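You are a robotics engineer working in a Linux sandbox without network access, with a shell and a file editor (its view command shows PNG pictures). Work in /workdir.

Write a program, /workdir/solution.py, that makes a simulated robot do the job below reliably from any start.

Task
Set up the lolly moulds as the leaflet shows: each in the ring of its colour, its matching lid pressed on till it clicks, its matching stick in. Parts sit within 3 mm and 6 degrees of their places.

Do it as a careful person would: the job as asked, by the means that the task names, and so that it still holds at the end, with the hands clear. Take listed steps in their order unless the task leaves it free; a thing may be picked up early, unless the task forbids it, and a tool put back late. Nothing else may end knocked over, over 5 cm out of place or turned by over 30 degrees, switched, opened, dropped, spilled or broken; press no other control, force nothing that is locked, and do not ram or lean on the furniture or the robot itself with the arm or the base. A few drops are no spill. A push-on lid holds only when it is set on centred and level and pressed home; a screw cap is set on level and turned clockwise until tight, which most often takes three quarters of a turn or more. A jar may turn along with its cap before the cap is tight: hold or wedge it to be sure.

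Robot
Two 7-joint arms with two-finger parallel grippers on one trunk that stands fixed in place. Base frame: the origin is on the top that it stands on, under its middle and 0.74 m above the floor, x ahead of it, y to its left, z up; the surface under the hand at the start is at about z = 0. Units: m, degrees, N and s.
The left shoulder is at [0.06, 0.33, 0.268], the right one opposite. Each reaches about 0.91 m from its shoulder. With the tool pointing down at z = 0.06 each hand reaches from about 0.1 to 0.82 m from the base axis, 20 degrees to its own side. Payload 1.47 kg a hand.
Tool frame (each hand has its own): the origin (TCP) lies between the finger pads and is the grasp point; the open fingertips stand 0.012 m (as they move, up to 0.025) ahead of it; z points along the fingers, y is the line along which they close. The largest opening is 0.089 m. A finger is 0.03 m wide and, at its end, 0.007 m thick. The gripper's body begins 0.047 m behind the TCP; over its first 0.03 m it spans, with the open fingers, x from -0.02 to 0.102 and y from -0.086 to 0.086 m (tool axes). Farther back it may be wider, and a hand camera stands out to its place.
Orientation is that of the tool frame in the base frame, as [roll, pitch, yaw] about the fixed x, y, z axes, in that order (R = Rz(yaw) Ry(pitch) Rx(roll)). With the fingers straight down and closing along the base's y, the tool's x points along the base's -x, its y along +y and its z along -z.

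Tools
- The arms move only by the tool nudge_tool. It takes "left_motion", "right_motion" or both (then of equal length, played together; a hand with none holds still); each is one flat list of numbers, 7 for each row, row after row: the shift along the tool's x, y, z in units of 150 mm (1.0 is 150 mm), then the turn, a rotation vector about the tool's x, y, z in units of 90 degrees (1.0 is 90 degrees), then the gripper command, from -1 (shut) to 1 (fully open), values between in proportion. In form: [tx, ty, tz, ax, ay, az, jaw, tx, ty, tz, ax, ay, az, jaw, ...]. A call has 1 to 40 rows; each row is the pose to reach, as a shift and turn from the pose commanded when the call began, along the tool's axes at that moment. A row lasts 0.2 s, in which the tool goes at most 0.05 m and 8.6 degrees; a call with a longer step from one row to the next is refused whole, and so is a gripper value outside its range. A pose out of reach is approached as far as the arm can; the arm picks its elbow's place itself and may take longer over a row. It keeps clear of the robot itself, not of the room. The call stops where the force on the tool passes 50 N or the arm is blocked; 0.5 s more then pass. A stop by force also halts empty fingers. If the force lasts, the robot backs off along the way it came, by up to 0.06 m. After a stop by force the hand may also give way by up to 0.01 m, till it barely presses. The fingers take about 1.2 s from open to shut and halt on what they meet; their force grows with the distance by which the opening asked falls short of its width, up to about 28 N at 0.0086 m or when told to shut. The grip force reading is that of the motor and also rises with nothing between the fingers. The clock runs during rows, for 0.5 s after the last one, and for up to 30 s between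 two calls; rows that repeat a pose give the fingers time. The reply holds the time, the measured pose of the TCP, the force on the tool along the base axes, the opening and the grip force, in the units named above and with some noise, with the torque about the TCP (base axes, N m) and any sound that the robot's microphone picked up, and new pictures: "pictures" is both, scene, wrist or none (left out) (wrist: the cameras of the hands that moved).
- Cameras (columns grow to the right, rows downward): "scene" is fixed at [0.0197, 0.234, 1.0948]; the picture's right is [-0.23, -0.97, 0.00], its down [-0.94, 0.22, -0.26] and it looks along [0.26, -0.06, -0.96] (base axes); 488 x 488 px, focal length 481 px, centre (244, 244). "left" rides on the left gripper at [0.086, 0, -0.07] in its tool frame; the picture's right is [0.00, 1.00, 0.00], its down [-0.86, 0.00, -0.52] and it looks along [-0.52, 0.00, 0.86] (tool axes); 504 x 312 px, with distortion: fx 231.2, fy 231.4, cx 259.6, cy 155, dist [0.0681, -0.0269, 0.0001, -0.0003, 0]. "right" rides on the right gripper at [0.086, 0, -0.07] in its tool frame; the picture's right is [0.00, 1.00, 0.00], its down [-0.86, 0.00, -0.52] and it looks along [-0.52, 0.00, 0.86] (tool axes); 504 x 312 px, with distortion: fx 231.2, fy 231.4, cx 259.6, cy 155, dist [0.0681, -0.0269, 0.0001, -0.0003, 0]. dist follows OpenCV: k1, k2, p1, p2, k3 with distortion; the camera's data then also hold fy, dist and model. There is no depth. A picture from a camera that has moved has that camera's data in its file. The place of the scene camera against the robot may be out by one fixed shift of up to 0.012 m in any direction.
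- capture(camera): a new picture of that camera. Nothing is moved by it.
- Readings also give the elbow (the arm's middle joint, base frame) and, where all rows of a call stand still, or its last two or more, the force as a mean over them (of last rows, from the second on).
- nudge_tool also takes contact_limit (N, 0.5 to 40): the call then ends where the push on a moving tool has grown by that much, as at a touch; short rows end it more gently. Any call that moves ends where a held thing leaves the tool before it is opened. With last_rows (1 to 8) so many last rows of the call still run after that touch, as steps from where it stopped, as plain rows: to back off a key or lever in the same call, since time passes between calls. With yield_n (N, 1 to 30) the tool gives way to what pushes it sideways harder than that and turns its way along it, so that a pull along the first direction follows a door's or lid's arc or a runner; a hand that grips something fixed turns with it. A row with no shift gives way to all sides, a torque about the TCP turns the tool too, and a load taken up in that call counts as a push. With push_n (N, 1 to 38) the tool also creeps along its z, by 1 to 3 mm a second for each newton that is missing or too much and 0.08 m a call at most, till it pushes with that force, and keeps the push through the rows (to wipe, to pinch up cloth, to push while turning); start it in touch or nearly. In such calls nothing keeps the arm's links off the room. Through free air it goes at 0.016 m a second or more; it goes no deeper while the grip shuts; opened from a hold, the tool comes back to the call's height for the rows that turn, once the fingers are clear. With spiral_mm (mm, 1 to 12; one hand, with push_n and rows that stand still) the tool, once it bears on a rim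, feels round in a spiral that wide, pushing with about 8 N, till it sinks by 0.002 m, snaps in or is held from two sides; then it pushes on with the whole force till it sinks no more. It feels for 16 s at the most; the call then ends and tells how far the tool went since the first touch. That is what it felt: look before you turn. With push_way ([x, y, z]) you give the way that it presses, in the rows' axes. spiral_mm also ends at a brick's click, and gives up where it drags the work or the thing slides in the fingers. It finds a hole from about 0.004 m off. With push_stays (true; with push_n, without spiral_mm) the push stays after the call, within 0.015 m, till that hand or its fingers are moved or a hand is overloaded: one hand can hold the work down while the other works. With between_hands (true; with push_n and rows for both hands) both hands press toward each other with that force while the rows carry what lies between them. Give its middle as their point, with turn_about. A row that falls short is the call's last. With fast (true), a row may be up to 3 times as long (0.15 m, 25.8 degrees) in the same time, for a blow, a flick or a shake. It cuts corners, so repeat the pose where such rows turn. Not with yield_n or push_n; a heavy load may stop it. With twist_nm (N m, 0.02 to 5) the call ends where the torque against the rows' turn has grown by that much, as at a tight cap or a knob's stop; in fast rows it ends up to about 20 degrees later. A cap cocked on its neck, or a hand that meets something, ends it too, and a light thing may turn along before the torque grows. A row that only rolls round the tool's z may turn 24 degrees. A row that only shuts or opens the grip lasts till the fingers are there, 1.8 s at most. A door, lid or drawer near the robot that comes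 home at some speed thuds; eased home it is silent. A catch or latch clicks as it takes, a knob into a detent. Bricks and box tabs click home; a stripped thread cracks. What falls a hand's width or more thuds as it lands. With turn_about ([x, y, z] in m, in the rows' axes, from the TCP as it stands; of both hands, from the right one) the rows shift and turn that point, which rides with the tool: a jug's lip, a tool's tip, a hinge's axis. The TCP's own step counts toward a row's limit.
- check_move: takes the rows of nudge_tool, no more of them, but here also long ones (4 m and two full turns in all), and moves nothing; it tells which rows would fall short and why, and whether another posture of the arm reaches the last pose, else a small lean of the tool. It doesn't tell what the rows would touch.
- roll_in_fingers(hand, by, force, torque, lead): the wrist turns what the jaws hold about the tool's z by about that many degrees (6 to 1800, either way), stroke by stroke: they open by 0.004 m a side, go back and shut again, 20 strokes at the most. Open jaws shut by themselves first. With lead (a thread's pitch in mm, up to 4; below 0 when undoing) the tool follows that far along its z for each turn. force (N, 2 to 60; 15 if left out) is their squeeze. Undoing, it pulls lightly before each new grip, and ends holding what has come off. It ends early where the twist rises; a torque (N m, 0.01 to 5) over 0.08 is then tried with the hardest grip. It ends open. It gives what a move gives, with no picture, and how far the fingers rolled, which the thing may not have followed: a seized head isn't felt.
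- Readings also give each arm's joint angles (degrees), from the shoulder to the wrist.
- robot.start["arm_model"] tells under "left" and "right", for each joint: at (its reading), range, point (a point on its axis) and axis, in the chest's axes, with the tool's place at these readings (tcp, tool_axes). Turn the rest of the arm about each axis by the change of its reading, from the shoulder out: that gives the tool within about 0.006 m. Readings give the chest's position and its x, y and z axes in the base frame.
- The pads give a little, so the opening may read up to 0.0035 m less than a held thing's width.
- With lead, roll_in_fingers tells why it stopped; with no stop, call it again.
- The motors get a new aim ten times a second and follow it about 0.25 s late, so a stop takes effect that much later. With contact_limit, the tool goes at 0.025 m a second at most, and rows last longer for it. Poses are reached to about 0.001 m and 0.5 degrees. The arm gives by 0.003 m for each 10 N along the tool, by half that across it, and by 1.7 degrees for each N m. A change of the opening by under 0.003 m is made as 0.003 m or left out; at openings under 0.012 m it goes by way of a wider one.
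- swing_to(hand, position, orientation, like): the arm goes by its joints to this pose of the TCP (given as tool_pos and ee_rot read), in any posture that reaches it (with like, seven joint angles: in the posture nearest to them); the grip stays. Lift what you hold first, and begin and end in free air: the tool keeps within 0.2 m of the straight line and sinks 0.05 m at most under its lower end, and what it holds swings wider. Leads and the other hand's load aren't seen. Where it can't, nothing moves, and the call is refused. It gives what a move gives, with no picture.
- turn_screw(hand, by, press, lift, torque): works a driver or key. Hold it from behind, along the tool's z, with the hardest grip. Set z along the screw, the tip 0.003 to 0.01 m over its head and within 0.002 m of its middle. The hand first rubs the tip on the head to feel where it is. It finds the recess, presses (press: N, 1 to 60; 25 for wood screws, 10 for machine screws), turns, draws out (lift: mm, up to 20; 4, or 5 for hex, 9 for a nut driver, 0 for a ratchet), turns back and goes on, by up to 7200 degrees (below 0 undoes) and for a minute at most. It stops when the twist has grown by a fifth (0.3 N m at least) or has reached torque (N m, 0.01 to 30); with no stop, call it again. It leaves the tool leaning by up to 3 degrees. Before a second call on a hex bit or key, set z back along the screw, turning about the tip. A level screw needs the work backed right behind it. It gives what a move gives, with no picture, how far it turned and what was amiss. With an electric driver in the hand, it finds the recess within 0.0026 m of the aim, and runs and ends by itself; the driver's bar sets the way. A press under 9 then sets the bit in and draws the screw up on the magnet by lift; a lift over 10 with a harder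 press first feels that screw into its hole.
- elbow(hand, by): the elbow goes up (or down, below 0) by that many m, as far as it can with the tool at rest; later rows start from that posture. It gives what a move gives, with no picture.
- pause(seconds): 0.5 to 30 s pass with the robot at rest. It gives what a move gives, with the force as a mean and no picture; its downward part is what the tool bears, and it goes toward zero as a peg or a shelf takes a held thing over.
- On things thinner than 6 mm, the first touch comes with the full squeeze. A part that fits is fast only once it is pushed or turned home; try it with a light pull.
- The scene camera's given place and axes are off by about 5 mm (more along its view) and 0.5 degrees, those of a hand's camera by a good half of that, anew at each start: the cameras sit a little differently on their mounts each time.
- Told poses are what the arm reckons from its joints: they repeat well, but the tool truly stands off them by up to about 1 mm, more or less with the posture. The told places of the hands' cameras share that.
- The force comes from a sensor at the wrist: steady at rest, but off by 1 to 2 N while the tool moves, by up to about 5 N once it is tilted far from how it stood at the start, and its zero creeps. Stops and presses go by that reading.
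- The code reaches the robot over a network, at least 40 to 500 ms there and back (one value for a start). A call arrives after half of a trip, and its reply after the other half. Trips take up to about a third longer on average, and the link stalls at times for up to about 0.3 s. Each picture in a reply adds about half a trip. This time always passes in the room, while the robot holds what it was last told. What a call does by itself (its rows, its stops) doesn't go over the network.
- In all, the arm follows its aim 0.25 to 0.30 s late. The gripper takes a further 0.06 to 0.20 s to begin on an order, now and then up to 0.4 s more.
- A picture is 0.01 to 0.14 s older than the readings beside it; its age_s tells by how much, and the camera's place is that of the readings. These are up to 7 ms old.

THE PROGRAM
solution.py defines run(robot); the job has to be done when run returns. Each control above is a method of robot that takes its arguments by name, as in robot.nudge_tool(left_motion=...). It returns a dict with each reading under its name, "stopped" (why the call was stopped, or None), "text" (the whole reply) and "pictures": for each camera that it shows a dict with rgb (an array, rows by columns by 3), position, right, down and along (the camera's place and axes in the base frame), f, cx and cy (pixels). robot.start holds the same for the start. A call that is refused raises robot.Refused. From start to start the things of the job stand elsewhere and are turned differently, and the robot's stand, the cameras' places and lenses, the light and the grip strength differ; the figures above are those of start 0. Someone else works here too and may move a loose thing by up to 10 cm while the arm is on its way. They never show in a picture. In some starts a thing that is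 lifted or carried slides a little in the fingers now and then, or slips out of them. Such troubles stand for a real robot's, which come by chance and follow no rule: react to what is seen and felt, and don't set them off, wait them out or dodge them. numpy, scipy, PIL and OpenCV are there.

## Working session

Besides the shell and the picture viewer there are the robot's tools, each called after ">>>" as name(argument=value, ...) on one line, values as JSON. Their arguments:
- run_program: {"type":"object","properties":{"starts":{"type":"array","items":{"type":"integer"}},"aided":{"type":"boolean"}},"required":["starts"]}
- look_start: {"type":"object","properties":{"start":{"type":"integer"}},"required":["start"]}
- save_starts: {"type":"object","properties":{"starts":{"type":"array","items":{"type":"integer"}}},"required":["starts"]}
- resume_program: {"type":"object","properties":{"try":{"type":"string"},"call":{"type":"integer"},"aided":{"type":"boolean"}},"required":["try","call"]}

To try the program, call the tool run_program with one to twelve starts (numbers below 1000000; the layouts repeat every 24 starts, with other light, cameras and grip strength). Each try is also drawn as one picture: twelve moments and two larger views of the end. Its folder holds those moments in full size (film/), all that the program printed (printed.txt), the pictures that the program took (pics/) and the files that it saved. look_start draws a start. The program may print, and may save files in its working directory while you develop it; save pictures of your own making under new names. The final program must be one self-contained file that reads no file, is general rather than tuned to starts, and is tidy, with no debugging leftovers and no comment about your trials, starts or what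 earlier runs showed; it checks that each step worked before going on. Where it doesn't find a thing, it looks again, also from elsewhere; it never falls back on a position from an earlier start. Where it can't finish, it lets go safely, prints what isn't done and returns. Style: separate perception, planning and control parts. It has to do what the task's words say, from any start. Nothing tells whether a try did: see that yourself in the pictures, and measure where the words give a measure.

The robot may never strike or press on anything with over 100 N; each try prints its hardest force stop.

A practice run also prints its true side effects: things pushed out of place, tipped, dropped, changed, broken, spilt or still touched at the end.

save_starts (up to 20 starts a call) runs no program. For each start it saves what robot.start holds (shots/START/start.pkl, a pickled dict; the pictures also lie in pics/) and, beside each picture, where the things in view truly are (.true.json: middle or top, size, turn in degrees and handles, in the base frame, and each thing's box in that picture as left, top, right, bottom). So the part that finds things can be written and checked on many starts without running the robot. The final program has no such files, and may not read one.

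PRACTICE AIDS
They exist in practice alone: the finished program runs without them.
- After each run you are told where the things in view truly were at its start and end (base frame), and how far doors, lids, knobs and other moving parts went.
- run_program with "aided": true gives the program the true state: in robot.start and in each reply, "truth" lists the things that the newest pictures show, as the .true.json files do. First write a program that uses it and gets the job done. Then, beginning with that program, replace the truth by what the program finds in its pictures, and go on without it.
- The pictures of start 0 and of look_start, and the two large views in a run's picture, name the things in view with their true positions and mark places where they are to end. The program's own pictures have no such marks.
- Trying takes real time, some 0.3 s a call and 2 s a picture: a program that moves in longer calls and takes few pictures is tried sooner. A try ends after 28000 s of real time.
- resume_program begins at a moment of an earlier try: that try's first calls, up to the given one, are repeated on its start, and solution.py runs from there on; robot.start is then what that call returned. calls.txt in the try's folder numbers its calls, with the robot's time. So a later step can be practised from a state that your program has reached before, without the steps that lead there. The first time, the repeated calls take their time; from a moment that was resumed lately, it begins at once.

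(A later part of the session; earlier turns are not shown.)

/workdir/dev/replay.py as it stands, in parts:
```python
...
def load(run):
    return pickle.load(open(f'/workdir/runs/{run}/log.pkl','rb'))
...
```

```bash
cd /workdir && cat src/50_job.py; cat dev/rec_tail.py; cat dev/ed.py; cat dev/replay.py
```

```text
# ======================================================================================
# The job
# ======================================================================================

LOOK_ROUND = np.radians([-120, 0, 120])
VIEWPOINTS = (("right", 0.34, -0.2), ("left", 0.34, 0.22), ("right", 0.32, -0.44), ("left", 0.32, 0.44),
              ("right", 0.34, 0.0), ("right", 0.26, -0.6))
PRESS_FORCES = (26, 38)
ATTEMPTS = 5

# What a hand holds: the grasp, and the part in the tool frame.
Load = namedtuple("Load", "grasp part")


class Job:
    def __init__(self, robot):
        start = robot.start
        self.control = Control(robot)
        self.arms = {hand: Arm(hand, start["arm_model"][hand], start["chest position"]) for hand in HANDS}
        self.cameras = {hand: Camera(start["pictures"][hand]) for hand in HANDS}
        self.world = World()
        self.planner = Planner(self.world, self.arms, self.control.posture)
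        self.hand = "right"
        self.load = None
        spheres = self.arm_spheres("right")
        self.world.wall = min(self.world.wall, (spheres[:, 1] - spheres[:, 3]).min() - 0.005)

    # ---- moving ----

    def arm_spheres(self, hand):
        return self.arms[hand].spheres(self.control.posture(hand), self.control.opening(hand))

    def space(self):
        """The room for the working hand as things stand."""
        load = self.load and self.load.part
        return Space(self.world, self.arms[self.hand], self.arm_spheres(other(self.hand)),
                     self.control.opening(self.hand), load, {load and load.key}, ROUTE_MARGIN)

    def travel(self, goal):
        """Takes the working arm to a posture; False if there is no way."""
        hand, arm, space = self.hand, self.arms[self.hand], self.space()
        if arm.alike(self.control.posture(hand), goal):
            return True
        route = space.route(self.control.posture(hand), goal)
        if route is None: log('no route', hand, np.degrees(self.control.posture(hand)).round(), np.degrees(goal).round(), space.gaps(np.array([self.control.posture(hand), goal])).round(3))  # DEV
        for waypoint in route or ():
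            for posture in space.pieces(self.control.posture(hand), waypoint):
                if not (self.control.swing(hand, arm.tool(posture), posture)
                        and arm.alike(self.control.posture(hand), posture)):
                    print('swing failed', hand, np.degrees(posture).round(), np.degrees(self.control.posture(hand)).round())  # DEV
                    return False
        return route is not None

    def reach(self, strokes):
        """Goes to the top of the best stroke that there is a way to."""
        for stroke in strokes[:30:5]:
            if self.travel(stroke.posture):
                log('stroke', self.hand, round(stroke.cost, 2), np.degrees(stroke.posture).round())  # DEV
                return stroke
        raise Setback("no clear way for the arm")

    def work_with(self, hand):
        """Parks the other arm and makes this one the working one."""
        self.hand = other(hand)
        self.travel(PARK)
        self.hand = hand

    # ---- looking ----

    def view(self):
        hand = self.hand
        own = self.arm_spheres(hand)[:np.sum(self.arms[hand].links < 5)]
        return View(self.control.picture(hand), self.cameras[hand], self.control.tool(hand),
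                    self.control.opening(hand), np.vstack([own, self.arm_spheres(other(hand)), MAST]))

    def look(self):
        """Takes a picture and brings what is known up to date with it."""
        view = self.view()
        if self.load:
            self.check_load(view)
        review(view, self.world, self.load and self.load.part.key)
        take_stock([view], self.world)
        return view

    def look_round(self, hand, places):
        """Takes three pictures, turning the wrist between them, at the first place with room for it."""
        self.work_with(hand)
        space, present = self.space(), self.control.posture(hand)
        for place in places:
            poses = [Pose(np.array(place), downward(heading)) for heading in HEADINGS]
            for stroke in space.strokes(poses, np.zeros((len(poses), 1, 3)), present)[:10]:
                postures = np.tile(stroke.posture, (len(LOOK_ROUND), 1))
                postures[:, 6] = LOOK_ROUND * (-1 if present[6] > 0 else 1)
                if space.gaps(postures).min() > LEAST_GAP and self.travel(postures[0]):
                    return [self.view() for posture in postures if self.travel(posture)]
        return []

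    def look_from(self, viewpoint):
        hand, x, y = viewpoint
        return self.look_round(hand, [(x + ahead, y, 0.3) for ahead in (0, 0.04, 0.08)])

    def survey(self):
        """Finds the room's limits and all the things, and learns how the cameras sit."""
        views = self.look_from(VIEWPOINTS[0]) + self.look_from(VIEWPOINTS[1])
        measure_room(views, self.world)
        take_stock(views, self.world)
        for viewpoint in VIEWPOINTS[2:]:
            if self.world.missing():
                views += self.look_from(viewpoint)
                take_stock(views, self.world)
        if not self.world.rings():
            raise Setback("the stand was not found")
        middle = np.mean([ring.foot for ring in self.world.rings()], 0)
        for hand in (self.hand, other(self.hand)):
            away = unit((middle - self.arms[hand].shoulder) * [1, 1, 0])
            shifts = [far * way for far in (0, 0.05, 0.1) for way in (away, np.eye(3)[0], -away)]
            views += self.look_round(hand, [middle + 0.18 * UP + shift for shift in shifts])
            calibrate(self.cameras[hand], [view for view in views if view.camera is self.cameras[hand]], self.world)
        take_stock(views, self.world)

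    def locate(self, key):
        """The part as last seen; if it has gone, it is looked for from one place after another."""
        views = []
        for viewpoint in VIEWPOINTS:
            if key not in self.world.bodies:
                views += self.look_from(viewpoint)
                take_stock(views, self.world)
        if key not in self.world.bodies:
            raise Setback("it was not found")
        return self.world.bodies[key]

    def sight(self, view, part):
        """Measures where a part stands that should be near its known place."""
        fit = refine([view], [part], ON_TABLE, self.world)
        log('sight', part.key, ((fit.bodies[0].foot - part.foot) * 1000).round(1), round(fit.support, 2), fit.count, (fit.bodies[0].foot * 1000).round(1))  # DEV
        if fit.support < 0.55 or fit.count < 20:
            raise Setback("it is not where it was")
        self.world.put(fit.bodies[0])
        return fit.bodies[0]

    def sight_seat(self, view, part):
        """Measures where the stand is, and what the part is to sit on."""
        fit = refine([view], self.world.stand(), TURNING_ON_TABLE, self.world, (8, 4, 2))
        log('stand', ((fit.bodies[0].foot - self.world.stand()[0].foot) * 1000).round(1), round(fit.support, 2), fit.count)  # DEV
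        if fit.support < 0.5 or fit.count < 60:
            raise Setback("the stand is not where it was")
        self.world.put(*fit.bodies)
        if part.name != "mould":
            base = self.world.bodies[SEATED_ON[part.name], part.colour]
            fit = refine([view], [base], 0.05 * ON_TABLE, self.world, (4, 2))
            log('base', base.key, ((fit.bodies[0].foot - base.foot) * 1000).round(1), round(fit.support, 2), fit.count, 'to ring', ((fit.bodies[0].foot - self.world.bodies['ring', base.colour].foot) * 1000).round(1)[:2])  # DEV
            self.world.put(*fit.bodies)
        return self.world.seat(part)

    def check_load(self, view):
        """Makes sure that the part is still held, and measures how it sits in the fingers."""
        grasp, part = self.load
        if self.control.opening(self.hand) < 0.4 * grasp.width:
            raise Setback("it slipped from the fingers")
        tool = view.tool
        self.world.put(part.carried(tool))
        freedoms = (IN_FINGERS.reshape(-1, 3) @ tool.axes.T).reshape(-1, 6)
        fit = refine([view], [part.carried(tool)], freedoms, self.world, pivot=part.carried(tool).at(grasp.tip + 0.005))
        seen = fit.bodies[0].carried(tool.inverse())
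        log('load', part.key, ((seen.foot - part.foot) * 1000).round(1), np.degrees(seen.axis - part.axis).round(1), round(fit.support, 2), fit.count, 'abs', (seen.foot * 1000).round(1), np.degrees(seen.axis[:2]).round(1))  # DEV
        if fit.support > 0.6 and False:
            self.load = Load(grasp, seen)

    # ---- handling ----

    def pick(self, part, plan):
        """Takes a part, looking at it from above and again from just over it."""
        hand, grasp, control = plan.hand, plan.grasp, self.control
        self.work_with(hand)
        stroke = self.reach(self.planner.picks(hand, part, grasp, plan.wrist))
        control.grip(hand, grasp.width + PLAY)
        over = (part.height - grasp.tip + 0.01 + 0.015 * abs(grasp.tilt)) * UP
        work = stroke.work.shifted(self.sight(self.look(), part).foot - part.foot)
        control.glide(hand, work.shifted(over), look=True)
        seen = self.sight(self.look(), part.placed(part.foot + work.position - stroke.work.position, part.axis))
        work = stroke.work.shifted(seen.foot - part.foot)
        control.feel(hand, work.shifted(over - 0.003 * UP), work)
        if control.tool(hand).position[2] > work.position[2] + 0.003:
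            raise Setback("the fingers met something on the way down")
        width = control.grip(hand, 0.0)
        if abs(width - grasp.width) > 0.005:
            raise Setback("the fingers did not close on it")
        held = seen.shown_as(WHOLE[part.name]).carried(control.tool(hand).inverse())
        log('held', width, (held.foot * 1000).round(1), np.degrees(held.axis[:2]).round(1))  # DEV
        self.load = Load(grasp, held.placed(held.foot * [1, 0, 1], unit(held.axis * [1, 0, 1])))
        control.glide(hand, work.shifted(stroke.top.position - stroke.work.position), look=True)
        self.look()

    def place(self):
        """Seats the held part, or stands it at a stopover if this hand or this grasp cannot seat it."""
        hand, control, (grasp, part) = self.hand, self.control, self.load
        wrist, target = wrist_family(control.posture(hand)), self.world.seat(part)
        strokes = self.planner.placings(hand, part, grasp, wrist, target) if grasp.seats else []
        seating = bool(strokes)
        if not seating:
            target = self.planner.stopover(hand, part, grasp, wrist)
            if target is None:
                raise Setback("no place to set it down")
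            strokes = self.planner.placings(hand, part, grasp, wrist, target)
        stroke = self.reach(strokes)
        view = self.look()
        if seating:
            target = self.sight_seat(view, part)
        over = approach_height(target) * UP
        work = aligned(stroke.work.axes, self.load.part, target)
        control.glide(hand, work.shifted(over + 0.012 * UP), work.shifted(over), look=True)
        self.check_load(self.view())
        work = aligned(stroke.work.axes, self.load.part, target)
        control.feel(hand, work.shifted(over - 0.003 * UP), work.shifted(-0.003 * UP))
        high = control.tool(hand).position[2] - work.position[2]
        log('high', round(high * 1000, 1))  # DEV
        if high > 0.004:
            raise Setback("it did not go in")
        if seating and part.name == "lid":
            self.press_home()
        control.grip(hand, grasp.width + PLAY - 0.003)
        self.load = None
        self.world.put(target.shown_as(SHOWN_SEATED[part.name]) if seating else target)
        if seating:
            self.world.seated.add(part.key)
        control.glide(hand, work.shifted(over + 0.012 * UP), work.shifted(stroke.top.position - stroke.work.position), look=True)
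        view = self.look()
        fit = refine([view], [self.world.bodies[part.key]], ON_TABLE, self.world, (6, 3, 2)) if part.key in self.world.bodies else None  # DEV
        if fit: log('placed', part.key, ((fit.bodies[0].foot - target.foot) * 1000).round(1), round(fit.support, 2), fit.count)  # DEV

    def press_home(self):
        for force in PRESS_FORCES:
            self.control.push(self.hand, force)
            if self.control.heard("snap", "click"):
                return
        raise Setback("it did not click")

    def recover(self):
        """After a setback: lets go of what is not properly held, and rises."""
        hand, control = self.hand, self.control
        if self.load and control.opening(hand) < 0.4 * self.load.grasp.width:
            self.world.bodies.pop(self.load.part.key, None)
            self.load = None
        if not self.load:
            control.grip(hand, max(0.03, control.opening(hand) + 0.012 * (control.jaws[hand] == 0)))
        tool = control.tool(hand)
        control.glide(hand, tool.shifted(max(0.0, 0.22 - tool.position[2]) * UP), look=True)
        self.look()

    def set_up(self, key):
        """Tries to get one part seated."""
        for _ in range(ATTEMPTS):
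            try:
                if not self.load:
                    part = self.locate(key)
                    plan = self.planner.choose(part, self.hand)
                    log('==', key, (part.foot * 1000).round(), plan)  # DEV
                    if plan is None:
                        print('no plan', key, part.foot.round(3))  # DEV
                        return
                    if not plan.grasp.seats or plan.grasp.tilt or plan.wrist: print('special', key, part.foot.round(3), plan.hand, plan.wrist, round(np.degrees(plan.grasp.tilt)), plan.grasp.seats)  # DEV
                    self.pick(part, plan)
                self.place()
            except Setback as setback:
                print(f"{key[1]} {key[0]}: {setback}")
                log('SETBACK', key, setback)  # DEV
                self.recover()
            if key in self.world.seated:
                return
        if self.load: raise Setback('stuck with load')  # DEV

    def run(self):
        self.survey()
        for name in WHOLE:
            side = 1 if self.hand == "right" else -1
            def order(colour):
                return side * self.world.bodies[name, colour].foot[1] if (name, colour) in self.world.bodies else 9
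            for colour in sorted(COLOURS, key=order):
                if name == "mould" or (SEATED_ON[name], colour) in self.world.seated:
                    self.set_up((name, colour))
        self.travel(PARK)
        left = [f"{colour} {name}" for name in WHOLE for colour in COLOURS if (name, colour) not in self.world.seated]
        print("Not done: " + ", ".join(left) if left else "All six moulds are set up.")


def run(robot):
    Job(robot).run()


# ---- development recorder ----
import pickle as _pickle, traceback as _tb, time as _time
_run = run
class _Rec:
    def __init__(s, r):
        s._r = r; s.start = r.start; s.Refused = r.Refused; s.log = [('start', {}, r.start)]
        s.f = open('calls.log', 'w'); s.n = 0; s.t = _time.process_time()
    def __getattr__(s, name):
        def call(**k):
            s.n += 1; cpu = _time.process_time() - s.t
            hand = k.get('hand') or k.get('camera') or ('left' if 'left_motion' in k else 'right')
            o = {a: (b if 'motion' not in a else len(b) // 7) for a, b in k.items() if a not in ('hand', 'like', 'orientation', 'position')}
            try:
                r = getattr(s._r, name)(**k)
            except s.Refused as e:
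                s.log.append((name, k, 'REFUSED ' + str(e))); print('REFUSED', name, e); s.t = _time.process_time(); raise
            s.log.append((name, k, r))
            ex = {a: b for a, b in r.items() if not a.startswith(('left_', 'right_', 'chest', 'time', 'text', 'pictures', 'truth', 'stopped', 'taken', 'head pan')) and 'allow' not in a}
            dq = ''
            if 'like' in k and not r['stopped']:
                d = np.abs(np.array(k['like']) - r[hand + '_joint angles']).max()
                if d > 3: dq = ' LIKE-OFF %s %s' % (np.round(k['like']), r[hand + '_joint angles'])
            st = (r.get('stopped') or '').replace('the force on the tool changed by as much as was asked', 'TOUCH').split('; the commanded')[0]
            print(s.n, r.get('time'), 'cpu%.1f' % cpu, name[:5], hand, o, r.get(hand + '_tool_pos'), r.get(hand + '_gripper_width'), r.get(hand + '_ft_force'), st, ex or '', dq, file=s.f, flush=True)
            if (st and 'TOUCH' not in st) or any(a != 'heard' or b != 'snap' for a, b in ex.items() if 'so far' not in a and 'first touch' not in a): print('  NOTE call', s.n, r.get('time'), st, ex)
            s.t = _time.process_time()
            return r
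        return call
def log(*words):
    print('     ', *words, file=REC.f, flush=True)
def run(robot):
    global REC
    REC = r = _Rec(robot)
    try:
        _run(r)
    except Exception:
        print(_tb.format_exc()[-700:])
    finally:
        _pickle.dump(r.log, open('log.pkl', 'wb'))
def sub(p,*pairs):
    p='/workdir/src/'+{'m':'10_model','v':'20_perception','p':'30_planning','c':'40_control','j':'50_job'}[p]+'.py'
    s=open(p).read()
    for pair in pairs:
        if len(pair)==2:
            a,b=pair; assert a in s,(p,a); s=s.replace(a,b)
        else:
            a,e,b=pair; i=s.index(a); j=s.index(e,i+1) if e else len(s); s=s[:i]+b+s[j:]
    open(p,'w').write(s)
import pickle, sys, numpy as np, cv2
sys.path.insert(0,'/workdir/dev')
from core import *
import core
def load(run):
    return pickle.load(open(f'/workdir/runs/{run}/log.pkl','rb'))
def views_of(log, cams=None):
    start=log[0][2]
    arms={h:Arm(h,start['arm_model'][h],start['chest position']) for h in HANDS}
    cams=cams or {h:Camera(start['pictures'][h]) for h in HANDS}
    rd=dict(start); out=[]
    for n,(name,k,r) in enumerate(log):
        if isinstance(r,str) or n==0: continue
        rd={**rd,**r}
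        for h in HANDS:
            if h in r.get('pictures',{}):
                o=HANDS[1-HANDS.index(h)]
                sp=lambda h: arms[h].spheres(np.radians(rd[h+'_joint angles']),rd[h+'_gripper_width'])
                tool=Pose(np.array(rd[h+'_tool_pos']),Rotation.from_euler('xyz',rd[h+'_ee_rot'],degrees=True).as_matrix())
                v=View(r['pictures'][h],cams[h],tool,rd[h+'_gripper_width'],np.vstack([sp(h)[:np.sum(arms[h].links<5)],sp(o),MAST]))
                v.hand=h; v.call=n; v.raw=r['pictures'][h]['rgb']; v.truth=r.get('truth'); out.append(v)
    return out,cams
PAL={'red':(255,0,0),'orange':(255,140,0),'yellow':(255,255,0),'green':(0,220,0),'blue':(0,80,255),'purple':(200,0,255)}
def maskimg(v):
    im=(np.clip(v.rgb,0,255).mean(2,keepdims=True).repeat(3,2)*0.5).astype(np.uint8)
    for c,m in v.strengths.items():
        lv=COLOUR_LIMITS[c][2]
        for k,l in enumerate(lv): im[m>l]=(np.array(PAL[c])*(k+2)/(len(lv)+1)).astype(np.uint8)
    im[v.hidden>0]=im[v.hidden>0]//2+np.array([0,50,50],np.uint8)
    return im
def draw(v,bodies,scale=1,col=(255,255,255),im=None):
    if im is None: im=cv2.resize(v.raw,None,fx=scale,fy=scale,interpolation=cv2.INTER_CUBIC)
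    for b in bodies:
        if b is None or not v.faces(b.middle): continue
        for p in v.project(outline(v,b)[0]):
            x,y=np.round((p+0.5)*scale-0.5).astype(int)
            if 0<=x<im.shape[1] and 0<=y<im.shape[0]: im[y,x]=col
    return im
def save(ims,name,cols=3):
    ims=list(ims)
    while len(ims)%cols: ims.append(np.zeros_like(ims[0]))
    cv2.imwrite('/workdir/dev/'+name,np.vstack([np.hstack(ims[i:i+cols]) for i in range(0,len(ims),cols)])[...,::-1])
```

```bash
cd /workdir && head -c 14000 runs/012_start0/calls.log | cut -c1-200 | sed -n 1,110p
```

```text
1 3.4 cpu0.0 swing left {} [0.4401, 0.2622, 0.5527] 0.0888 [0.1, 0.0, -0.1]    LIKE-OFF [ 70.   0. -60.  60.   0. 120.   0.] [51.4, -0.4, -40.9, 60.4, -0.2, 119.7, 0.1]
2 4.7 cpu0.1 swing right {} [0.4499, -0.1314, 0.3387] 0.0888 [0.4, 0.0, -0.1]   
3 6.1 cpu0.0 swing right {} [0.3394, -0.2004, 0.2996] 0.0888 [0.2, -0.1, 0.0]   
4 None cpu0.0 captu right {'camera': 'right'} None None None   
5 9.5 cpu0.0 swing right {} [0.3399, -0.2001, 0.3] 0.0888 [0.2, 0.0, 0.2]   
6 None cpu0.0 captu right {'camera': 'right'} None None None   
7 12.8 cpu0.0 swing right {} [0.34, -0.1999, 0.2996] 0.0888 [-0.1, 0.1, 0.3]   
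8 None cpu0.0 captu right {'camera': 'right'} None None None   
9 14.9 cpu0.1 swing right {} [0.418, -0.0772, 0.4773] 0.0888 [0.2, 0.3, 0.3]   
10 17.9 cpu0.0 swing right {} [0.44, -0.2632, 0.5522] 0.0888 [0.0, 0.2, 0.0]    LIKE-OFF [ 70.   0. -60.  60.   0. 120.   0.] [25.1, -0.4, -14.9, 60.5, -0.2, 119.7, -0.2]
11 21.1 cpu0.1 swing left {} [0.3397, 0.2201, 0.3] 0.0888 [0.2, -0.4, 0.1]   
12 None cpu0.0 captu left {'camera': 'left'} None None None   
13 24.4 cpu0.0 swing left {} [0.3399, 0.2198, 0.2999] 0.0888 [-0.2, -0.1, 0.1]   
14 None cpu0.0 captu left {'camera': 'left'} None None None   
15 27.8 cpu0.0 swing left {} [0.3397, 0.2201, 0.2995] 0.0888 [0.2, 0.1, 0.0]   
16 None cpu0.0 captu left {'camera': 'left'} None None None   
      room -0.465 [0.545 0.355 0.   ] 2 0.69
      found stick red [392. -20.  14.] 6
      found stick orange [395.  97.  14.] 6
      found stick yellow [399. -56.  14.] 6
      found stick green [393. -91.  14.] 6
      found stick blue [396.  58.  14.] 6
      found stick purple [396.  21.  14.] 6
      found mould red [415. 270.  -0.] 6
      found mould orange [456. 461.  -0.] 6
      found mould yellow [183. 418.  -0.] 6
      found mould green [469. 148.   0.] 6
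      found mould blue [264. 354.  -0.] 6
      found mould purple [472. 351.  -0.] 6
      found lid red [ 268. -277.    0.] 6
      found lid orange [481.  22.  -0.] 6
      found lid yellow [156.  -3.   0.] 6
      found lid green [280.   9.   0.] 6
      found lid blue [ 93. 104.  -0.] 6
      found lid purple [ 526. -141.    0.] 6
17 30.9 cpu1.4 swing right {} [0.4401, -0.263, 0.5521] 0.0888 [0.0, 0.2, 0.1]    LIKE-OFF [ 70.   0. -60.  60.   0. 120.   0.] [25.1, -0.3, -14.9, 60.5, -0.2, 119.7, -0.1]
18 32.2 cpu0.1 swing left {} [0.2611, 0.1898, 0.2211] 0.0888 [0.0, 0.0, 0.1]   
19 None cpu0.0 captu left {'camera': 'left'} None None None   
20 35.6 cpu0.0 swing left {} [0.2608, 0.1891, 0.2204] 0.0888 [0.2, 0.1, 0.1]   
21 None cpu0.0 captu left {'camera': 'left'} None None None   
22 38.9 cpu0.0 swing left {} [0.2611, 0.1896, 0.2209] 0.0888 [0.2, 0.1, -0.1]    LIKE-OFF [ 35. -47.  -0. 156.  -0.  71. 120.] [31.8, -47.5, 2.5, 156.3, 2.0, 71.1, 118.0]
23 None cpu0.0 captu left {'camera': 'left'} None None None   
      calib True 5162 0.97 [ 0.5 -0.7 -2.2] [-0.08 -0.13  0.22] swell -0.18
24 42.6 cpu0.4 swing left {} [0.4401, 0.2626, 0.5531] 0.0888 [0.0, 0.3, 0.1]    LIKE-OFF [ 70.   0. -60.  60.   0. 120.   0.] [59.4, -0.4, -48.8, 60.2, -0.4, 119.8, 0.3]
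25 45.9 cpu0.0 swing right {} [0.2608, 0.1894, 0.2204] 0.0888 [-0.3, 0.1, 0.1]    LIKE-OFF [  68.   17.    1.   96.   -0.   67. -120.] [64.9, 17.2, 4.6, 96.3, -1.6, 66.7, -119.0]
26 None cpu0.0 captu right {'camera': 'right'} None None None   
27 49.2 cpu0.0 swing right {} [0.2609, 0.1893, 0.2208] 0.0888 [0.2, 0.1, 0.1]   
28 None cpu0.0 captu right {'camera': 'right'} None None None   
29 52.6 cpu0.0 swing right {} [0.261, 0.1896, 0.2203] 0.0888 [-0.2, 0.1, -0.1]   
30 None cpu0.0 captu right {'camera': 'right'} None None None   
      calib True 4030 0.9 [-1.3  2.6  3.1] [-0.21 -0.05  0.41] swell -0.07
      == ('mould', 'green') [470. 147.   0.] Plan(cost=np.float64(0.3975163957833557), hand='right', grasp=Grasp(tip=0.056, width=0.042, tilt=0.0, seats=True), wrist=0)
31 55.4 cpu0.7 swing right {} [0.4705, 0.1468, 0.225] 0.0888 [-0.1, 0.2, -0.1]   
      stroke right 0.25 [50. 33. -1. 72.  0. 75. 64.]
32 56.9 cpu0.0 nudge right {'right_motion': 1} [0.4704, 0.147, 0.2249] 0.0599 [-0.2, 0.0, 0.4]   
33 None cpu0.0 captu right {'camera': 'right'} None None None   
      sight ('mould', 'green') [-0.3 -0.3  0. ] 1.0 75 [469.7 147.    0. ]
34 58.7 cpu0.0 nudge right {'right_motion': 5, 'pictures': 'wrist'} [0.4694, 0.1465, 0.1087] 0.0599 [-0.2, 0.1, 0.0]   
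      glide err [-0.3 -0.5 -0.3] [-0.3 -0.1 -0. ]
      sight ('mould', 'green') [-0.2  0.1  0. ] 1.0 139 [469.6 147.1   0. ]
35 61.0 cpu0.0 nudge right {'right_motion': 8, 'contact_limit': 4.0} [0.4697, 0.1473, 0.0798] 0.0599 [0.3, 0.1, -0.2]   
      feel err [ 0.1  0.2 -0.2] [ 0.1 -0.2  0. ]
36 63.1 cpu0.0 nudge right {'right_motion': 1} [0.4698, 0.1475, 0.0802] 0.0409 [0.0, 0.2, 0.2]   
      held 0.0409 [-0.4  0.7 80.2] [ 0.2 -0.2]
37 64.9 cpu0.0 nudge right {'right_motion': 6, 'pictures': 'wrist'} [0.4699, 0.1469, 0.2249] 0.0409 [-0.2, 0.1, -0.5]   
      glide err [ 0.3 -0.2 -0.1] [-0.  -0.1  0. ]
      load ('mould', 'green') [ 0.1  0.7 -0.8] [ 1.5 -0.1  0. ] 0.76 84 abs [-0.3  0.7 79.4] [ 1.7 -0.1]
38 67.2 cpu0.1 swing right {} [0.2274, 0.2582, 0.2256] 0.0409 [-0.1, 0.2, -0.2]   
      stroke right 0.22 [73. 28.  1. 79. -1. 72. 60.]
39 None cpu0.0 captu right {'camera': 'right'} None None None   
      load ('mould', 'green') [ 0.5  0.1 -1.8] [ 1.8 -0.4  0. ] 0.98 98 abs [ 0.2  0.1 78.4] [ 2.  -0.4]
      stand [ 0.2 -0.2  0. ] 1.0 500
40 69.9 cpu0.0 nudge right {'right_motion': 5, 'pictures': 'wrist'} [0.2239, 0.2593, 0.1293] 0.0409 [0.0, 0.4, 0.0]   
      glide err [-2.   0.9  0.1] [-0.1 -0.1 -0. ]
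      load ('mould', 'green') [-0.3  0.4 -0.8] [ 1.9 -0.   0. ] 1.0 56 abs [-0.7  0.4 79.4] [ 2.1 -0. ]
41 73.3 cpu0.0 nudge right {'right_motion': 12, 'contact_limit': 4.0} [0.226, 0.2594, 0.0864] 0.0409 [-0.1, 0.1, 0.7] stopped in row 12 (right hand): TOUCH  
      feel err [0.1 1.  3.2] [-0.   0.4  0. ]
      high 0.2
42 74.6 cpu0.0 nudge right {'right_motion': 1} [0.2258, 0.2583, 0.0865] 0.0568 [0.0, 0.1, -0.2]   
43 76.4 cpu0.0 nudge right {'right_motion': 6, 'pictures': 'wrist'} [0.2261, 0.2579, 0.2252] 0.0568 [-0.2, 0.3, 0.2]   
      glide err [ 0.2 -0.5  0. ] [ 0.1 -0.2 -0.1]
      placed ('mould', 'green') [-0.3 -0.4  0. ] 0.96 26
      == ('mould', 'red') [416. 271.  -0.] Plan(cost=np.float64(3.171308226192859), hand='left', grasp=Grasp(tip=0.056, width=0.042, tilt=0.0, seats=True), wrist=0)
44 79.7 cpu0.4 swing right {} [0.441, -0.2613, 0.5521] 0.0568 [-0.1, 0.1, 0.1]    LIKE-OFF [ 70.   0. -60.  60.   0. 120.   0.] [59.6, 0.1, -49.4, 60.0, -0.1, 119.9, 0.1]
45 82.2 cpu0.1 swing left {} [0.4157, 0.2712, 0.2247] 0.0888 [0.1, 0.2, 0.1]   
      stroke left 0.69 [ 47. -25. -34. 138. -15.  65.   8.]
46 83.4 cpu0.0 nudge left {'left_motion': 1} [0.4157, 0.2715, 0.2245] 0.0599 [0.0, -0.1, 0.3]   
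47 None cpu0.0 captu left {'camera': 'left'} None None None   
      sight ('mould', 'red') [ 0.4 -1.3  0. ] 1.0 74 [416.4 269.8  -0. ]
48 85.5 cpu0.0 nudge left {'left_motion': 5, 'pictures': 'wrist'} [0.417, 0.2698, 0.1095] 0.0599 [0.0, -0.5, -0.1]   
      glide err [ 0.6 -0.   0.5] [-0.1 -0.1 -0.1]
      sight ('mould', 'red') [0.2 0.1 0. ] 1.0 134 [416.6 269.9  -0. ]
49 87.8 cpu0.0 nudge left {'left_motion': 8, 'contact_limit': 4.0} [0.4165, 0.2698, 0.0796] 0.0599 [-0.2, 0.1, 0.0]   
      feel err [-0.1 -0.1 -0.4] [ 0.4 -0.1  0.4]
50 89.8 cpu0.0 nudge left {'left_motion': 1} [0.4166, 0.2698, 0.0798] 0.0417 [-0.1, 0.0, 0.4]   
      held 0.0417 [-0.2  0.4 79.8] [ 0.1 -0.4]
51 91.7 cpu0.0 nudge left {'left_motion': 6, 'pictures': 'wrist'} [0.4163, 0.2704, 0.2256] 0.0417 [0.2, 0.0, -0.5]   
      glide err [-0.3  0.5  0.6] [-0.1 -0.1 -0.1]
      load ('mould', 'red') [ 0.1  0.2 -1.3] [ 2. -0.  0.] 0.96 80 abs [-0.1  0.2 78.5] [ 2.1 -0. ]
52 93.3 cpu0.1 swing left {} [0.2939, 0.2584, 0.2247] 0.0417 [0.1, 0.1, 0.0]   
      stroke left 1.23 [ 17. -48.   0. 156.   0.  72.  32.]
53 None cpu0.0 captu left {'camera': 'left'} None None None   
      load ('mould', 'red') [ 0.5  0.1 -1. ] [ 1.5 -0.1  0. ] 0.98 103 abs [ 0.3  0.1 78.8] [ 1.6 -0.1]
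      stand [ 0.2 -0.5  0. ] 1.0 330
54 95.2 cpu0.1 nudge left {'left_motion': 5, 'pictures': 'wrist'} [0.2936, 0.258, 0.1288] 0.0417 [0.0, -0.2, -0.2]   
      glide err [-0.5  0.1  0. ] [-0.3  0.  -0.1]
      load ('mould', 'red') [ 1.5 -0.1 -1. ] [-0.5 -0.2  0. ] 0.98 55 abs [ 1.4 -0.1 78.8] [-0.4 -0.2]
55 98.5 cpu0.0 nudge left {'left_motion': 12, 'contact_limit': 4.0} [0.2941, 0.2576, 0.0858] 0.0417 [0.3, -0.2, 0.9] stopped in row 12 (left hand): TOUCH  
      feel err [ 0.  -0.3  3. ] [ 0.1 -0.2 -0.1]
      high 0.0
```

```bash
cd /workdir && grep -n "== ('lid'" runs/012_start0/calls.log | head -3; n=$(grep -n "== ('lid'" runs/012_start0/calls.log | head -1 | cut -d: -f1); sed -n "$n,+75p" runs/012_start0/calls.log | cut -c1-260
```

```text
244:      == ('lid', 'blue') [ 91. 104.  -0.] Plan(cost=np.float64(2.729147314384516), hand='right', grasp=Grasp(tip=0.0147, width=0.016, tilt=0.0, seats=True), wrist=0)
281:      == ('lid', 'orange') [486.  18.  -0.] Plan(cost=np.float64(1.0659821403152128), hand='right', grasp=Grasp(tip=0.0147, width=0.016, tilt=0.0, seats=True), wrist=0)
317:      == ('lid', 'green') [276.  10.   0.] Plan(cost=np.float64(1.2563886003068603), hand='right', grasp=Grasp(tip=0.0147, width=0.016, tilt=0.0, seats=True), wrist=0)
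      == ('lid', 'blue') [ 91. 104.  -0.] Plan(cost=np.float64(2.729147314384516), hand='right', grasp=Grasp(tip=0.0147, width=0.016, tilt=0.0, seats=True), wrist=0)
116 203.3 cpu0.3 swing left {} [0.4407, 0.2623, 0.5526] 0.0568 [0.0, 0.1, 0.3]    LIKE-OFF [ 70.   0. -60.  60.   0. 120.   0.] [62.2, 0.3, -52.7, 59.7, 0.4, 120.2, -0.3]
117 206.4 cpu0.1 swing right {} [0.0923, 0.104, 0.1844] 0.0568 [0.0, 0.4, -0.4]    LIKE-OFF [ 85.  -4.   0. 128.   0.  55.  -4.] [88.6, -3.6, -2.8, 128.5, 0.0, 55.1, -4.2]
      stroke right 1.17 [ 85.  -4.   0. 128.   0.  55.  -4.]
118 207.7 cpu0.0 nudge right {'right_motion': 1} [0.0921, 0.1042, 0.1855] 0.0336 [0.1, 0.5, -0.2]   
119 None cpu0.0 captu right {'camera': 'right'} None None None   
      sight ('lid', 'blue') [-0.5  0.1  0. ] 0.97 71 [ 90.7 104.5  -0. ]
120 209.5 cpu0.0 nudge right {'right_motion': 5, 'pictures': 'wrist'} [0.0912, 0.1045, 0.0592] 0.0336 [-0.3, 0.3, 0.2]   
      glide err [ 0.5 -0.  -0.1] [ 0.1 -0.3 -0. ]
      sight ('lid', 'blue') [-0.9  0.7  0. ] 0.95 90 [ 89.8 105.3  -0. ]
121 211.5 cpu0.0 nudge right {'right_motion': 6, 'contact_limit': 4.0} [0.0891, 0.1056, 0.0393] 0.0336 [-0.1, 0.5, 0.1]   
      feel err [-0.7  0.3 -0.7] [-0.3  0.3 -0. ]
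122 212.9 cpu0.0 nudge right {'right_motion': 1} [0.0891, 0.1057, 0.0394] 0.0171 [0.0, 0.1, 0.2]   
      held 0.0171 [-0.3  0.9 39.4] [-0.2 -0.3]
123 214.9 cpu0.0 nudge right {'right_motion': 6, 'pictures': 'wrist'} [0.09, 0.1048, 0.1856] 0.0171 [-0.1, 0.3, -0.2]   
      glide err [ 0.2 -0.5  0.6] [-0.  -0.3 -0.1]
      load ('lid', 'blue') [ 2.4 -0.  -2.8] [-2.4 -0.   0.1] 1.0 69 abs [ 2.1 -0.  36.6] [-2.6 -0. ]
124 217.5 cpu0.1 swing right {} [0.1971, 0.1904, 0.1843] 0.0171 [-0.2, 0.2, -0.2]   
      stroke right 0.4 [ 74.  15.   1. 105.  -0.  60.  75.]
125 None cpu0.0 captu right {'camera': 'right'} None None None   
      load ('lid', 'blue') [ 1.9 -0.3 -2.3] [-1.6  0.1  0. ] 1.0 84 abs [ 1.7 -0.3 37.1] [-1.8  0.1]
      stand [-0.3  0.6  0. ] 0.93 436
      base ('mould', 'blue') [ 0.4 -1.   0. ] 1.0 32 to ring [ 0.4 -1. ]
126 219.2 cpu0.1 nudge right {'right_motion': 4, 'pictures': 'wrist'} [0.2264, 0.1888, 0.1286] 0.0171 [-0.2, 0.6, -0.2]   
      glide err [-0.1 -0.9  0.2] [-0.3 -0.3  0. ]
      load ('lid', 'blue') [ 2.1  0.5 -2.1] [-0.9 -0.3  0. ] 0.91 41 abs [ 1.8  0.5 37.3] [-1.1 -0.3]
127 221.4 cpu0.0 nudge right {'right_motion': 6, 'contact_limit': 4.0} [0.2271, 0.1909, 0.1119] 0.0171 [0.0, 0.2, 0.7] stopped in row 6 (right hand): TOUCH  
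      feel err [0.6 1.2 4.5] [ 0.3  0.1 -0. ]
      high 1.5
128 223.1 cpu0.0 nudge right {'right_motion': 5, 'push_n': 26} [0.227, 0.193, 0.1102] 0.0171 [-3.1, -7.2, 25.5]  {'heard': 'snap'} 
129 225.3 cpu0.0 nudge right {'right_motion': 1} [0.2268, 0.1926, 0.1105] 0.0308 [0.0, 0.5, 0.0]   
130 226.8 cpu0.0 nudge right {'right_motion': 4, 'pictures': 'wrist'} [0.1964, 0.1879, 0.1683] 0.0308 [-0.2, 0.7, -0.3]   
      glide err [ -0.1  -1.8 -16.1] [-0.3  0.2 -0.1]
      SETBACK ('lid', 'blue') a move fell short
131 227.7 cpu0.0 nudge right {'right_motion': 1} [0.1963, 0.188, 0.1681] 0.0308 [-0.3, 0.6, 0.1]   
132 228.9 cpu0.0 nudge right {'right_motion': 3, 'pictures': 'wrist'} [0.1962, 0.1875, 0.2199] 0.0308 [-0.1, 0.4, -0.1]   
      glide err [-0.1 -0.5 -0.1] [0. 0. 0.]
      == ('lid', 'orange') [486.  18.  -0.] Plan(cost=np.float64(1.0659821403152128), hand='right', grasp=Grasp(tip=0.0147, width=0.016, tilt=0.0, seats=True), wrist=0)
133 230.9 cpu0.4 swing right {} [0.4884, 0.0168, 0.1852] 0.0308 [-0.2, 0.5, -0.3]   
      stroke right 0.74 [ 40.  17.  -0. 102.   0.  61.  84.]
134 232.3 cpu0.0 nudge right {'right_motion': 1} [0.4867, 0.0175, 0.185] 0.0339 [-0.2, 0.7, 0.1]   
135 None cpu0.0 captu right {'camera': 'right'} None None None   
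      sight ('lid', 'orange') [-0.9  1.   0. ] 1.0 73 [485.4  18.6  -0. ]
136 234.2 cpu0.0 nudge right {'right_motion': 5, 'pictures': 'wrist'} [0.4851, 0.0191, 0.059] 0.0339 [-0.2, 0.5, -0.1]   
      glide err [-0.3  0.5 -0.3] [ 0. -0.  0.]
      sight ('lid', 'orange') [-0.   0.2  0. ] 1.0 94 [485.4  18.8  -0. ]
137 236.2 cpu0.0 nudge right {'right_motion': 6, 'contact_limit': 4.0} [0.486, 0.0186, 0.0409] 0.0339 [0.1, 0.5, 0.1]   
      feel err [ 0.6 -0.2  0.9] [ 0. -0.  0.]
138 237.6 cpu0.0 nudge right {'right_motion': 1} [0.486, 0.0186, 0.0408] 0.0171 [0.1, 0.4, 0.1]   
      held 0.0171 [-0.6  0.3 40.8] [ 0.  -0.1]
139 239.5 cpu0.0 nudge right {'right_motion': 6, 'pictures': 'wrist'} [0.4854, 0.0191, 0.1858] 0.0171 [-0.3, 0.3, -0.3]   
      glide err [0.  0.3 0.8] [ 0.  -0.1  0. ]
      load ('lid', 'orange') [ 2.3  0.3 -3.2] [-1.  -0.2  0. ] 0.88 69 abs [ 1.7  0.3 37.6] [-1.  -0.2]
140 241.0 cpu0.2 swing right {} [0.2647, 0.1905, 0.1859] 0.0171 [0.0, 0.3, -0.3]   
      stroke right 0.37 [62. 19.  7. 99. -3. 62. 70.]
141 None cpu0.0 captu right {'camera': 'right'} None None None   
      load ('lid', 'orange') [ 0.7 -0.4 -1.9] [0.1 0.1 0. ] 0.95 77 abs [ 0.1 -0.4 38.9] [0.1 0.1]
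      stand [-0.  -0.3  0. ] 0.98 499
      base ('mould', 'orange') [ 0.3 -0.7  0. ] 1.0 32 to ring [ 0.3 -0.7]
142 242.7 cpu0.1 nudge right {'right_motion': 4, 'pictures': 'wrist'} [0.2955, 0.1901, 0.1297] 0.0171 [-0.3, 0.5, -0.2]   
      glide err [ 1.   0.2 -0.1] [ 0.1 -0.3 -0.3]
      load ('lid', 'orange') [ 1.6  0.4 -2.1] [ 1.  -0.1  0. ] 0.98 42 abs [ 1.   0.4 38.7] [ 1.  -0.1]
143 244.8 cpu0.0 nudge right {'right_motion': 6, 'contact_limit': 4.0} [0.294, 0.1897, 0.1132] 0.0171 [-0.2, 0.3, 0.8] stopped in row 6 (right hand): TOUCH  
      feel err [-0.5 -0.2  4.4] [0.3 0.2 0.2]
      high 1.4
144 246.5 cpu0.0 nudge right {'right_motion': 5, 'push_n': 26} [0.2954, 0.1939, 0.1114] 0.0171 [-2.1, -6.2, 25.3]  {'heard': 'snap'} 
145 248.7 cpu0.0 nudge right {'right_motion': 1} [0.2953, 0.1937, 0.1118] 0.0311 [0.1, 0.4, 0.2]   
146 250.2 cpu0.0 nudge right {'right_motion': 4, 'pictures': 'wrist'} [0.2627, 0.1869, 0.1683] 0.0311 [-0.2, 0.5, -0.3]   
      glide err [ -1.8  -3.  -17.5] [-0.7  0.2 -0.2]
      SETBACK ('lid', 'orange') a move fell short
147 251.1 cpu0.0 nudge right {'right_motion': 1} [0.2629, 0.187, 0.1682] 0.0311 [0.0, 0.3, -0.1]   
148 252.3 cpu0.0 nudge right {'right_motion': 3, 'pictures': 'wrist'} [0.2629, 0.187, 0.2204] 0.0311 [-0.2, 0.7, -0.2]   
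      glide err [0.  0.  0.4] [-0.  -0.1 -0. ]
      == ('lid', 'green') [276.  10.   0.] Plan(cost=np.float64(1.2563886003068603), hand='right', grasp=Grasp(tip=0.0147, width=0.016, tilt=0.0, seats=True), wrist=0)
149 255.2 cpu0.4 swing right {} [0.2763, 0.0112, 0.1849] 0.0311 [0.0, 0.5, -0.1]   
      stroke right 0.85 [ 50. -10.   7. 135.   1.  55. 101.]
```

```bash
cd /workdir/dev && python3 -c "
import pickle
log=pickle.load(open('/workdir/runs/012_start0/log.pkl','rb'))
for n in (127,128,129,130):
    print(n, {a:(b if 'motion' not in a else [round(x,3) for x in b[-7:]]) for a,b in log[n][1].items()})
    print(log[n][2]['text'][:1100]); print()
"; grep -E "^ +(high|placed|base|load \('stick|held 0.01[23])" ../runs/012_start0/calls.log | sed -n 12,200p | cut -c1-150 | head -90
```

```text
127 {'right_motion': [0.001, -0.007, 0.141, 0.003, -0.003, -0.0, -1.0], 'contact_limit': 4.0}
time: 221.4
left_tool_pos: [0.4406, 0.2627, 0.5524]
left_ee_rot: [179.8, 0.1, -10.0]
left_ft_force: [0.0, 0.0, 0.0]
left_moment: [0.0, 0.0, -0.01]
left_gripper_width: 0.0568
left_finger_force: 0.0
left_joint angles: [62.1, 0.3, -52.6, 59.8, 0.5, 120.2, -0.2]
left_elbow: [0.113, 0.3199, 0.5608]
right_tool_pos: [0.2271, 0.1909, 0.1119]
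right_ee_rot: [-179.7, 0.3, 0.0]
right_ft_force: [0.0, 0.2, 0.7]
right_moment: [-0.03, 0.0, 0.0]
right_gripper_width: 0.0171
right_finger_force: 27.7
right_joint angles: [71.3, 22.0, 0.9, 108.1, 0.1, 49.7, 72.1]
right_elbow: [0.1102, -0.1801, 0.5201]
right joints allow a turn about the tool's z of: [110.0, -280.0]
chest position: [-0.0002, -0.0, 0.268]
chest axes: [[1.0, 0.0, 0.0], [0.0, 1.0, 0.0], [0.0, 0.0, 1.0]]
stopped in row 6 (right hand): the force on the tool changed by as much as was asked; the commanded pose now lies on the row's line, as far along as the tool got

128 {'right_motion': [0.0, 0.0, 0.0, 0.0, 0.0, 0.0, -1.0], 'push_n': 26}
time: 223.1
left_tool_pos: [0.4405, 0.2626, 0.5526]
left_ee_rot: [179.8, 0.1, -10.0]
left_ft_force: [0.1, 0.0, 0.1]
left_mean force: [0.08, 0.1, 0.12]
left_moment: [0.0, 0.02, -0.01]
left_gripper_width: 0.0568
left_finger_force: 0.1
left_joint angles: [62.1, 0.3, -52.6, 59.8, 0.5, 120.2, -0.2]
left_elbow: [0.113, 0.3199, 0.5608]
right_tool_pos: [0.227, 0.193, 0.1102]
right_ee_rot: [-179.3, 0.2, -0.1]
right_ft_force: [-3.1, -7.2, 25.5]
right_mean force: [-1.97, -4.64, 18.36]
right_moment: [-0.34, 0.09, -0.05]
right_gripper_width: 0.0171
right_finger_force: 27.6
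right_joint angles: [71.3, 22.2, 1.0, 108.2, 0.1, 49.0, 72.2]
right_elbow: [0.1101, -0.1789, 0.5191]
right joints allow a turn about the tool's z of: [110.0, -280.0]
chest position: [-0.0002, -0.0, 0.268]
chest axes: [[1.0, 0.0, 0.0002], [0.0, 1.0, 0.0002], [-0.0002, -0.0002, 1.0]]
heard: snap

129 {'right_motion': [0.0, 0.0, 0.0, 0.0, 0.0, 0.0, -0.303]}
time: 225.3
left_tool_pos: [0.4406, 0.2627, 0.5524]
left_ee_rot: [179.8, 0.1, -10.0]
left_ft_force: [0.1, 0.2, 0.2]
left_mean force: [0.11, 0.14, 0.16]
left_moment: [-0.02, 0.02, -0.01]
left_gripper_width: 0.0568
left_finger_force: 0.0
left_joint angles: [62.1, 0.3, -52.6, 59.8, 0.5, 120.2, -0.2]
left_elbow: [0.113, 0.3199, 0.5608]
right_tool_pos: [0.2268, 0.1926, 0.1105]
right_ee_rot: [-179.4, 0.2, -0.1]
right_ft_force: [0.0, 0.5, 0.0]
right_mean force: [-0.06, 0.34, 0.15]
right_moment: [-0.07, 0.0, 0.0]
right_gripper_width: 0.0308
right_finger_force: 0.1
right_joint angles: [71.2, 22.2, 1.0, 108.2, 0.0, 49.1, 72.3]
right_elbow: [0.11, -0.1789, 0.5199]
right joints allow a turn about the tool's z of: [110.0, -280.0]
chest position: [-0.0002, -0.0, 0.268]
chest axes: [[1.0, 0.0, 0.0], [0.0, 1.0, 0.0], [0.0, 0.0, 1.0]]

130 {'right_motion': [-0.204, 0.015, -0.492, -0.007, -0.0, -0.001, -0.303], 'pictures': 'wrist'}
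time: 226.8
left_tool_pos: [0.4406, 0.2626, 0.5524]
left_ee_rot: [179.8, 0.2, -10.0]
left_ft_force: [0.1, 0.2, 0.2]
left_moment: [-0.02, 0.02, -0.01]
left_gripper_width: 0.0568
left_finger_force: 0.2
left_joint angles: [62.2, 0.3, -52.6, 59.8, 0.5, 120.2, -0.2]
left_elbow: [0.113, 0.3199, 0.5608]
right_tool_pos: [0.1964, 0.1879, 0.1683]
right_ee_rot: [179.7, 0.4, -0.1]
right_ft_force: [-0.2, 0.7, -0.3]
right_moment: [-0.09, -0.03, 0.0]
right_gripper_width: 0.0308
right_finger_force: 0.1
right_joint angles: [73.0, 16.0, 2.4, 106.7, -0.4, 57.7, 75.6]
right_elbow: [0.0961, -0.204, 0.5349]
right joints allow a turn about the tool's z of: [100.0, -260.0]
chest position: [-0.0002, -0.0, 0.268]
chest axes: [[1.0, 0.0, 0.0], [0.0, 1.0, 0.0], [0.0, 0.0, 1.0]]

      placed ('mould', 'orange') [ 0.1 -0.7  0. ] 1.0 26
      base ('mould', 'blue') [ 0.4 -1.   0. ] 1.0 32 to ring [ 0.4 -1. ]
      high 1.5
      base ('mould', 'orange') [ 0.3 -0.7  0. ] 1.0 32 to ring [ 0.3 -0.7]
      high 1.4
      base ('mould', 'green') [-0.6 -0.2  0. ] 1.0 33 to ring [-0.6 -0.2]
      high 1.5
      base ('mould', 'yellow') [ 0.2 -0.1  0. ] 0.94 33 to ring [ 0.2 -0.1]
      high 1.2
      base ('mould', 'purple') [-0.7 -0.4  0. ] 1.0 33 to ring [-0.7 -0.4]
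      high 1.6
      base ('mould', 'red') [-0.2 -0.3  0. ] 0.94 30 to ring [-0.2 -0.3]
      high 1.5
      held 0.0129 [ 0.   0.1 96.9] [-0.2  0. ]
      load ('stick', 'orange') [-1.8  0.4  4.6] [ 2.7 -0.   0.1] 0.86 42 abs [ -1.8   0.4 101.5] [ 2.5 -0. ]
      load ('stick', 'orange') [ 1.6 -0.5  0.8] [-1.7  0.4  0. ] 0.93 52 abs [ 1.6 -0.5 97.7] [-1.9  0.4]
      base ('lid', 'orange') [0.2 0.6 0. ] 1.0 34 to ring [ 0.5 -0.1]
      load ('stick', 'orange') [-2.3  0.3  1. ] [ 1.1 -0.1  0. ] 0.84 26 abs [-2.2  0.3 97.9] [ 0.9 -0.1]
      high 0.3
      placed ('stick', 'orange') [0. 0. 0.] 0.0 0
      held 0.0129 [-0.5 -0.2 97.4] [ 0.3 -0.2]
      load ('stick', 'blue') [0.  0.2 1.1] [-0.3 -0.1 -0. ] 1.0 54 abs [-0.5  0.2 98.5] [ 0.  -0.1]
      load ('stick', 'blue') [-0.3  0.3  1.8] [-0.8 -0.2  0. ] 1.0 54 abs [-0.8  0.3 99.2] [-0.5 -0.2]
      base ('lid', 'blue') [0.2 1.4 0. ] 1.0 34 to ring [0.6 0.4]
      load ('stick', 'blue') [-1.2  0.5  0.8] [ 0.8 -0.4  0. ] 1.0 28 abs [-1.7  0.5 98.2] [ 1.1 -0.4]
      high 0.1
      placed ('stick', 'blue') [0. 0. 0.] 0.0 0
      held 0.0129 [-0.1  0.4 97.3] [ 0.1 -0.3]
      load ('stick', 'purple') [-0.7  0.2  1.4] [-0.1 -0.2  0. ] 1.0 54 abs [-0.9  0.2 98.7] [-0.  -0.2]
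      load ('stick', 'purple') [-0.2  0.2  1.2] [-0.1 -0.2  0. ] 1.0 53 abs [-0.4  0.2 98.5] [-0.  -0.2]
      base ('lid', 'purple') [1.2 0.1 0. ] 0.92 24 to ring [ 0.5 -0.3]
      load ('stick', 'purple') [-1.8  0.4  1. ] [ 0.8 -0.3  0. ] 1.0 31 abs [-2.   0.4 98.3] [ 0.9 -0.3]
      high 0.2
      placed ('stick', 'purple') [0. 0. 0.] 0.0 0
      held 0.0129 [ 0.4  1.  96.3] [-0.1 -0.5]
      load ('stick', 'red') [0.8 0.2 0.6] [-2.2 -0.1  0. ] 0.84 48 abs [ 1.2  0.2 96.9] [-2.3 -0.1]
      load ('stick', 'red') [0.6 0.5 1.5] [-0.7 -0.3  0. ] 0.98 53 abs [ 1.   0.5 97.8] [-0.8 -0.3]
      base ('lid', 'red') [ 0.2 -0.1  0. ] 1.0 31 to ring [-0.1 -0.4]
      load ('stick', 'red') [-0.5  0.3  0.5] [ 0.6 -0.3  0. ] 0.94 29 abs [-0.1  0.3 96.7] [ 0.5 -0.3]
      high 0.3
      placed ('stick', 'red') [0. 0. 0.] 0.0 0
      held 0.0129 [ 0.  -0.1 97.1] [-0.2  0.1]
      load ('stick', 'yellow') [ 0.2 -0.4  1.8] [-0.4  0.3  0. ] 0.85 47 abs [ 0.2 -0.4 98.9] [-0.6  0.3]
      load ('stick', 'yellow') [0.8 0.1 1.2] [-0.1  0.   0. ] 0.85 45 abs [ 0.8  0.1 98.3] [-0.3  0. ]
      base ('lid', 'yellow') [0.3 0.1 0. ] 0.97 33 to ring [ 0.5 -0. ]
      load ('stick', 'yellow') [-3.   0.2  1.1] [ 1.7 -0.2  0. ] 1.0 31 abs [-3.   0.2 98.2] [ 1.5 -0.2]
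      high 0.4
      placed ('stick', 'yellow') [0. 0. 0.] 0.0 0
      held 0.0129 [ 1.  -0.8 97.4] [-0.4  0.2]
      load ('stick', 'green') [0.9 0.  0. ] [-0.6  0.1  0. ] 1.0 57 abs [ 1.9  0.  97.4] [-1.   0.1]
      load ('stick', 'green') [ 0.6 -0.2 -0.3] [-0.3  0.1  0. ] 1.0 56 abs [ 1.6 -0.2 97.1] [-0.7  0.1]
      base ('lid', 'green') [0.3 0.1 0. ] 0.97 32 to ring [-0.2 -0.1]
      load ('stick', 'green') [-0.5  0.1 -0. ] [ 0.5  0.1 -0. ] 1.0 31 abs [ 0.5  0.1 97.4] [0.1 0.1]
      high 0.4
      placed ('stick', 'green') [0. 0. 0.] 0.0 0
```

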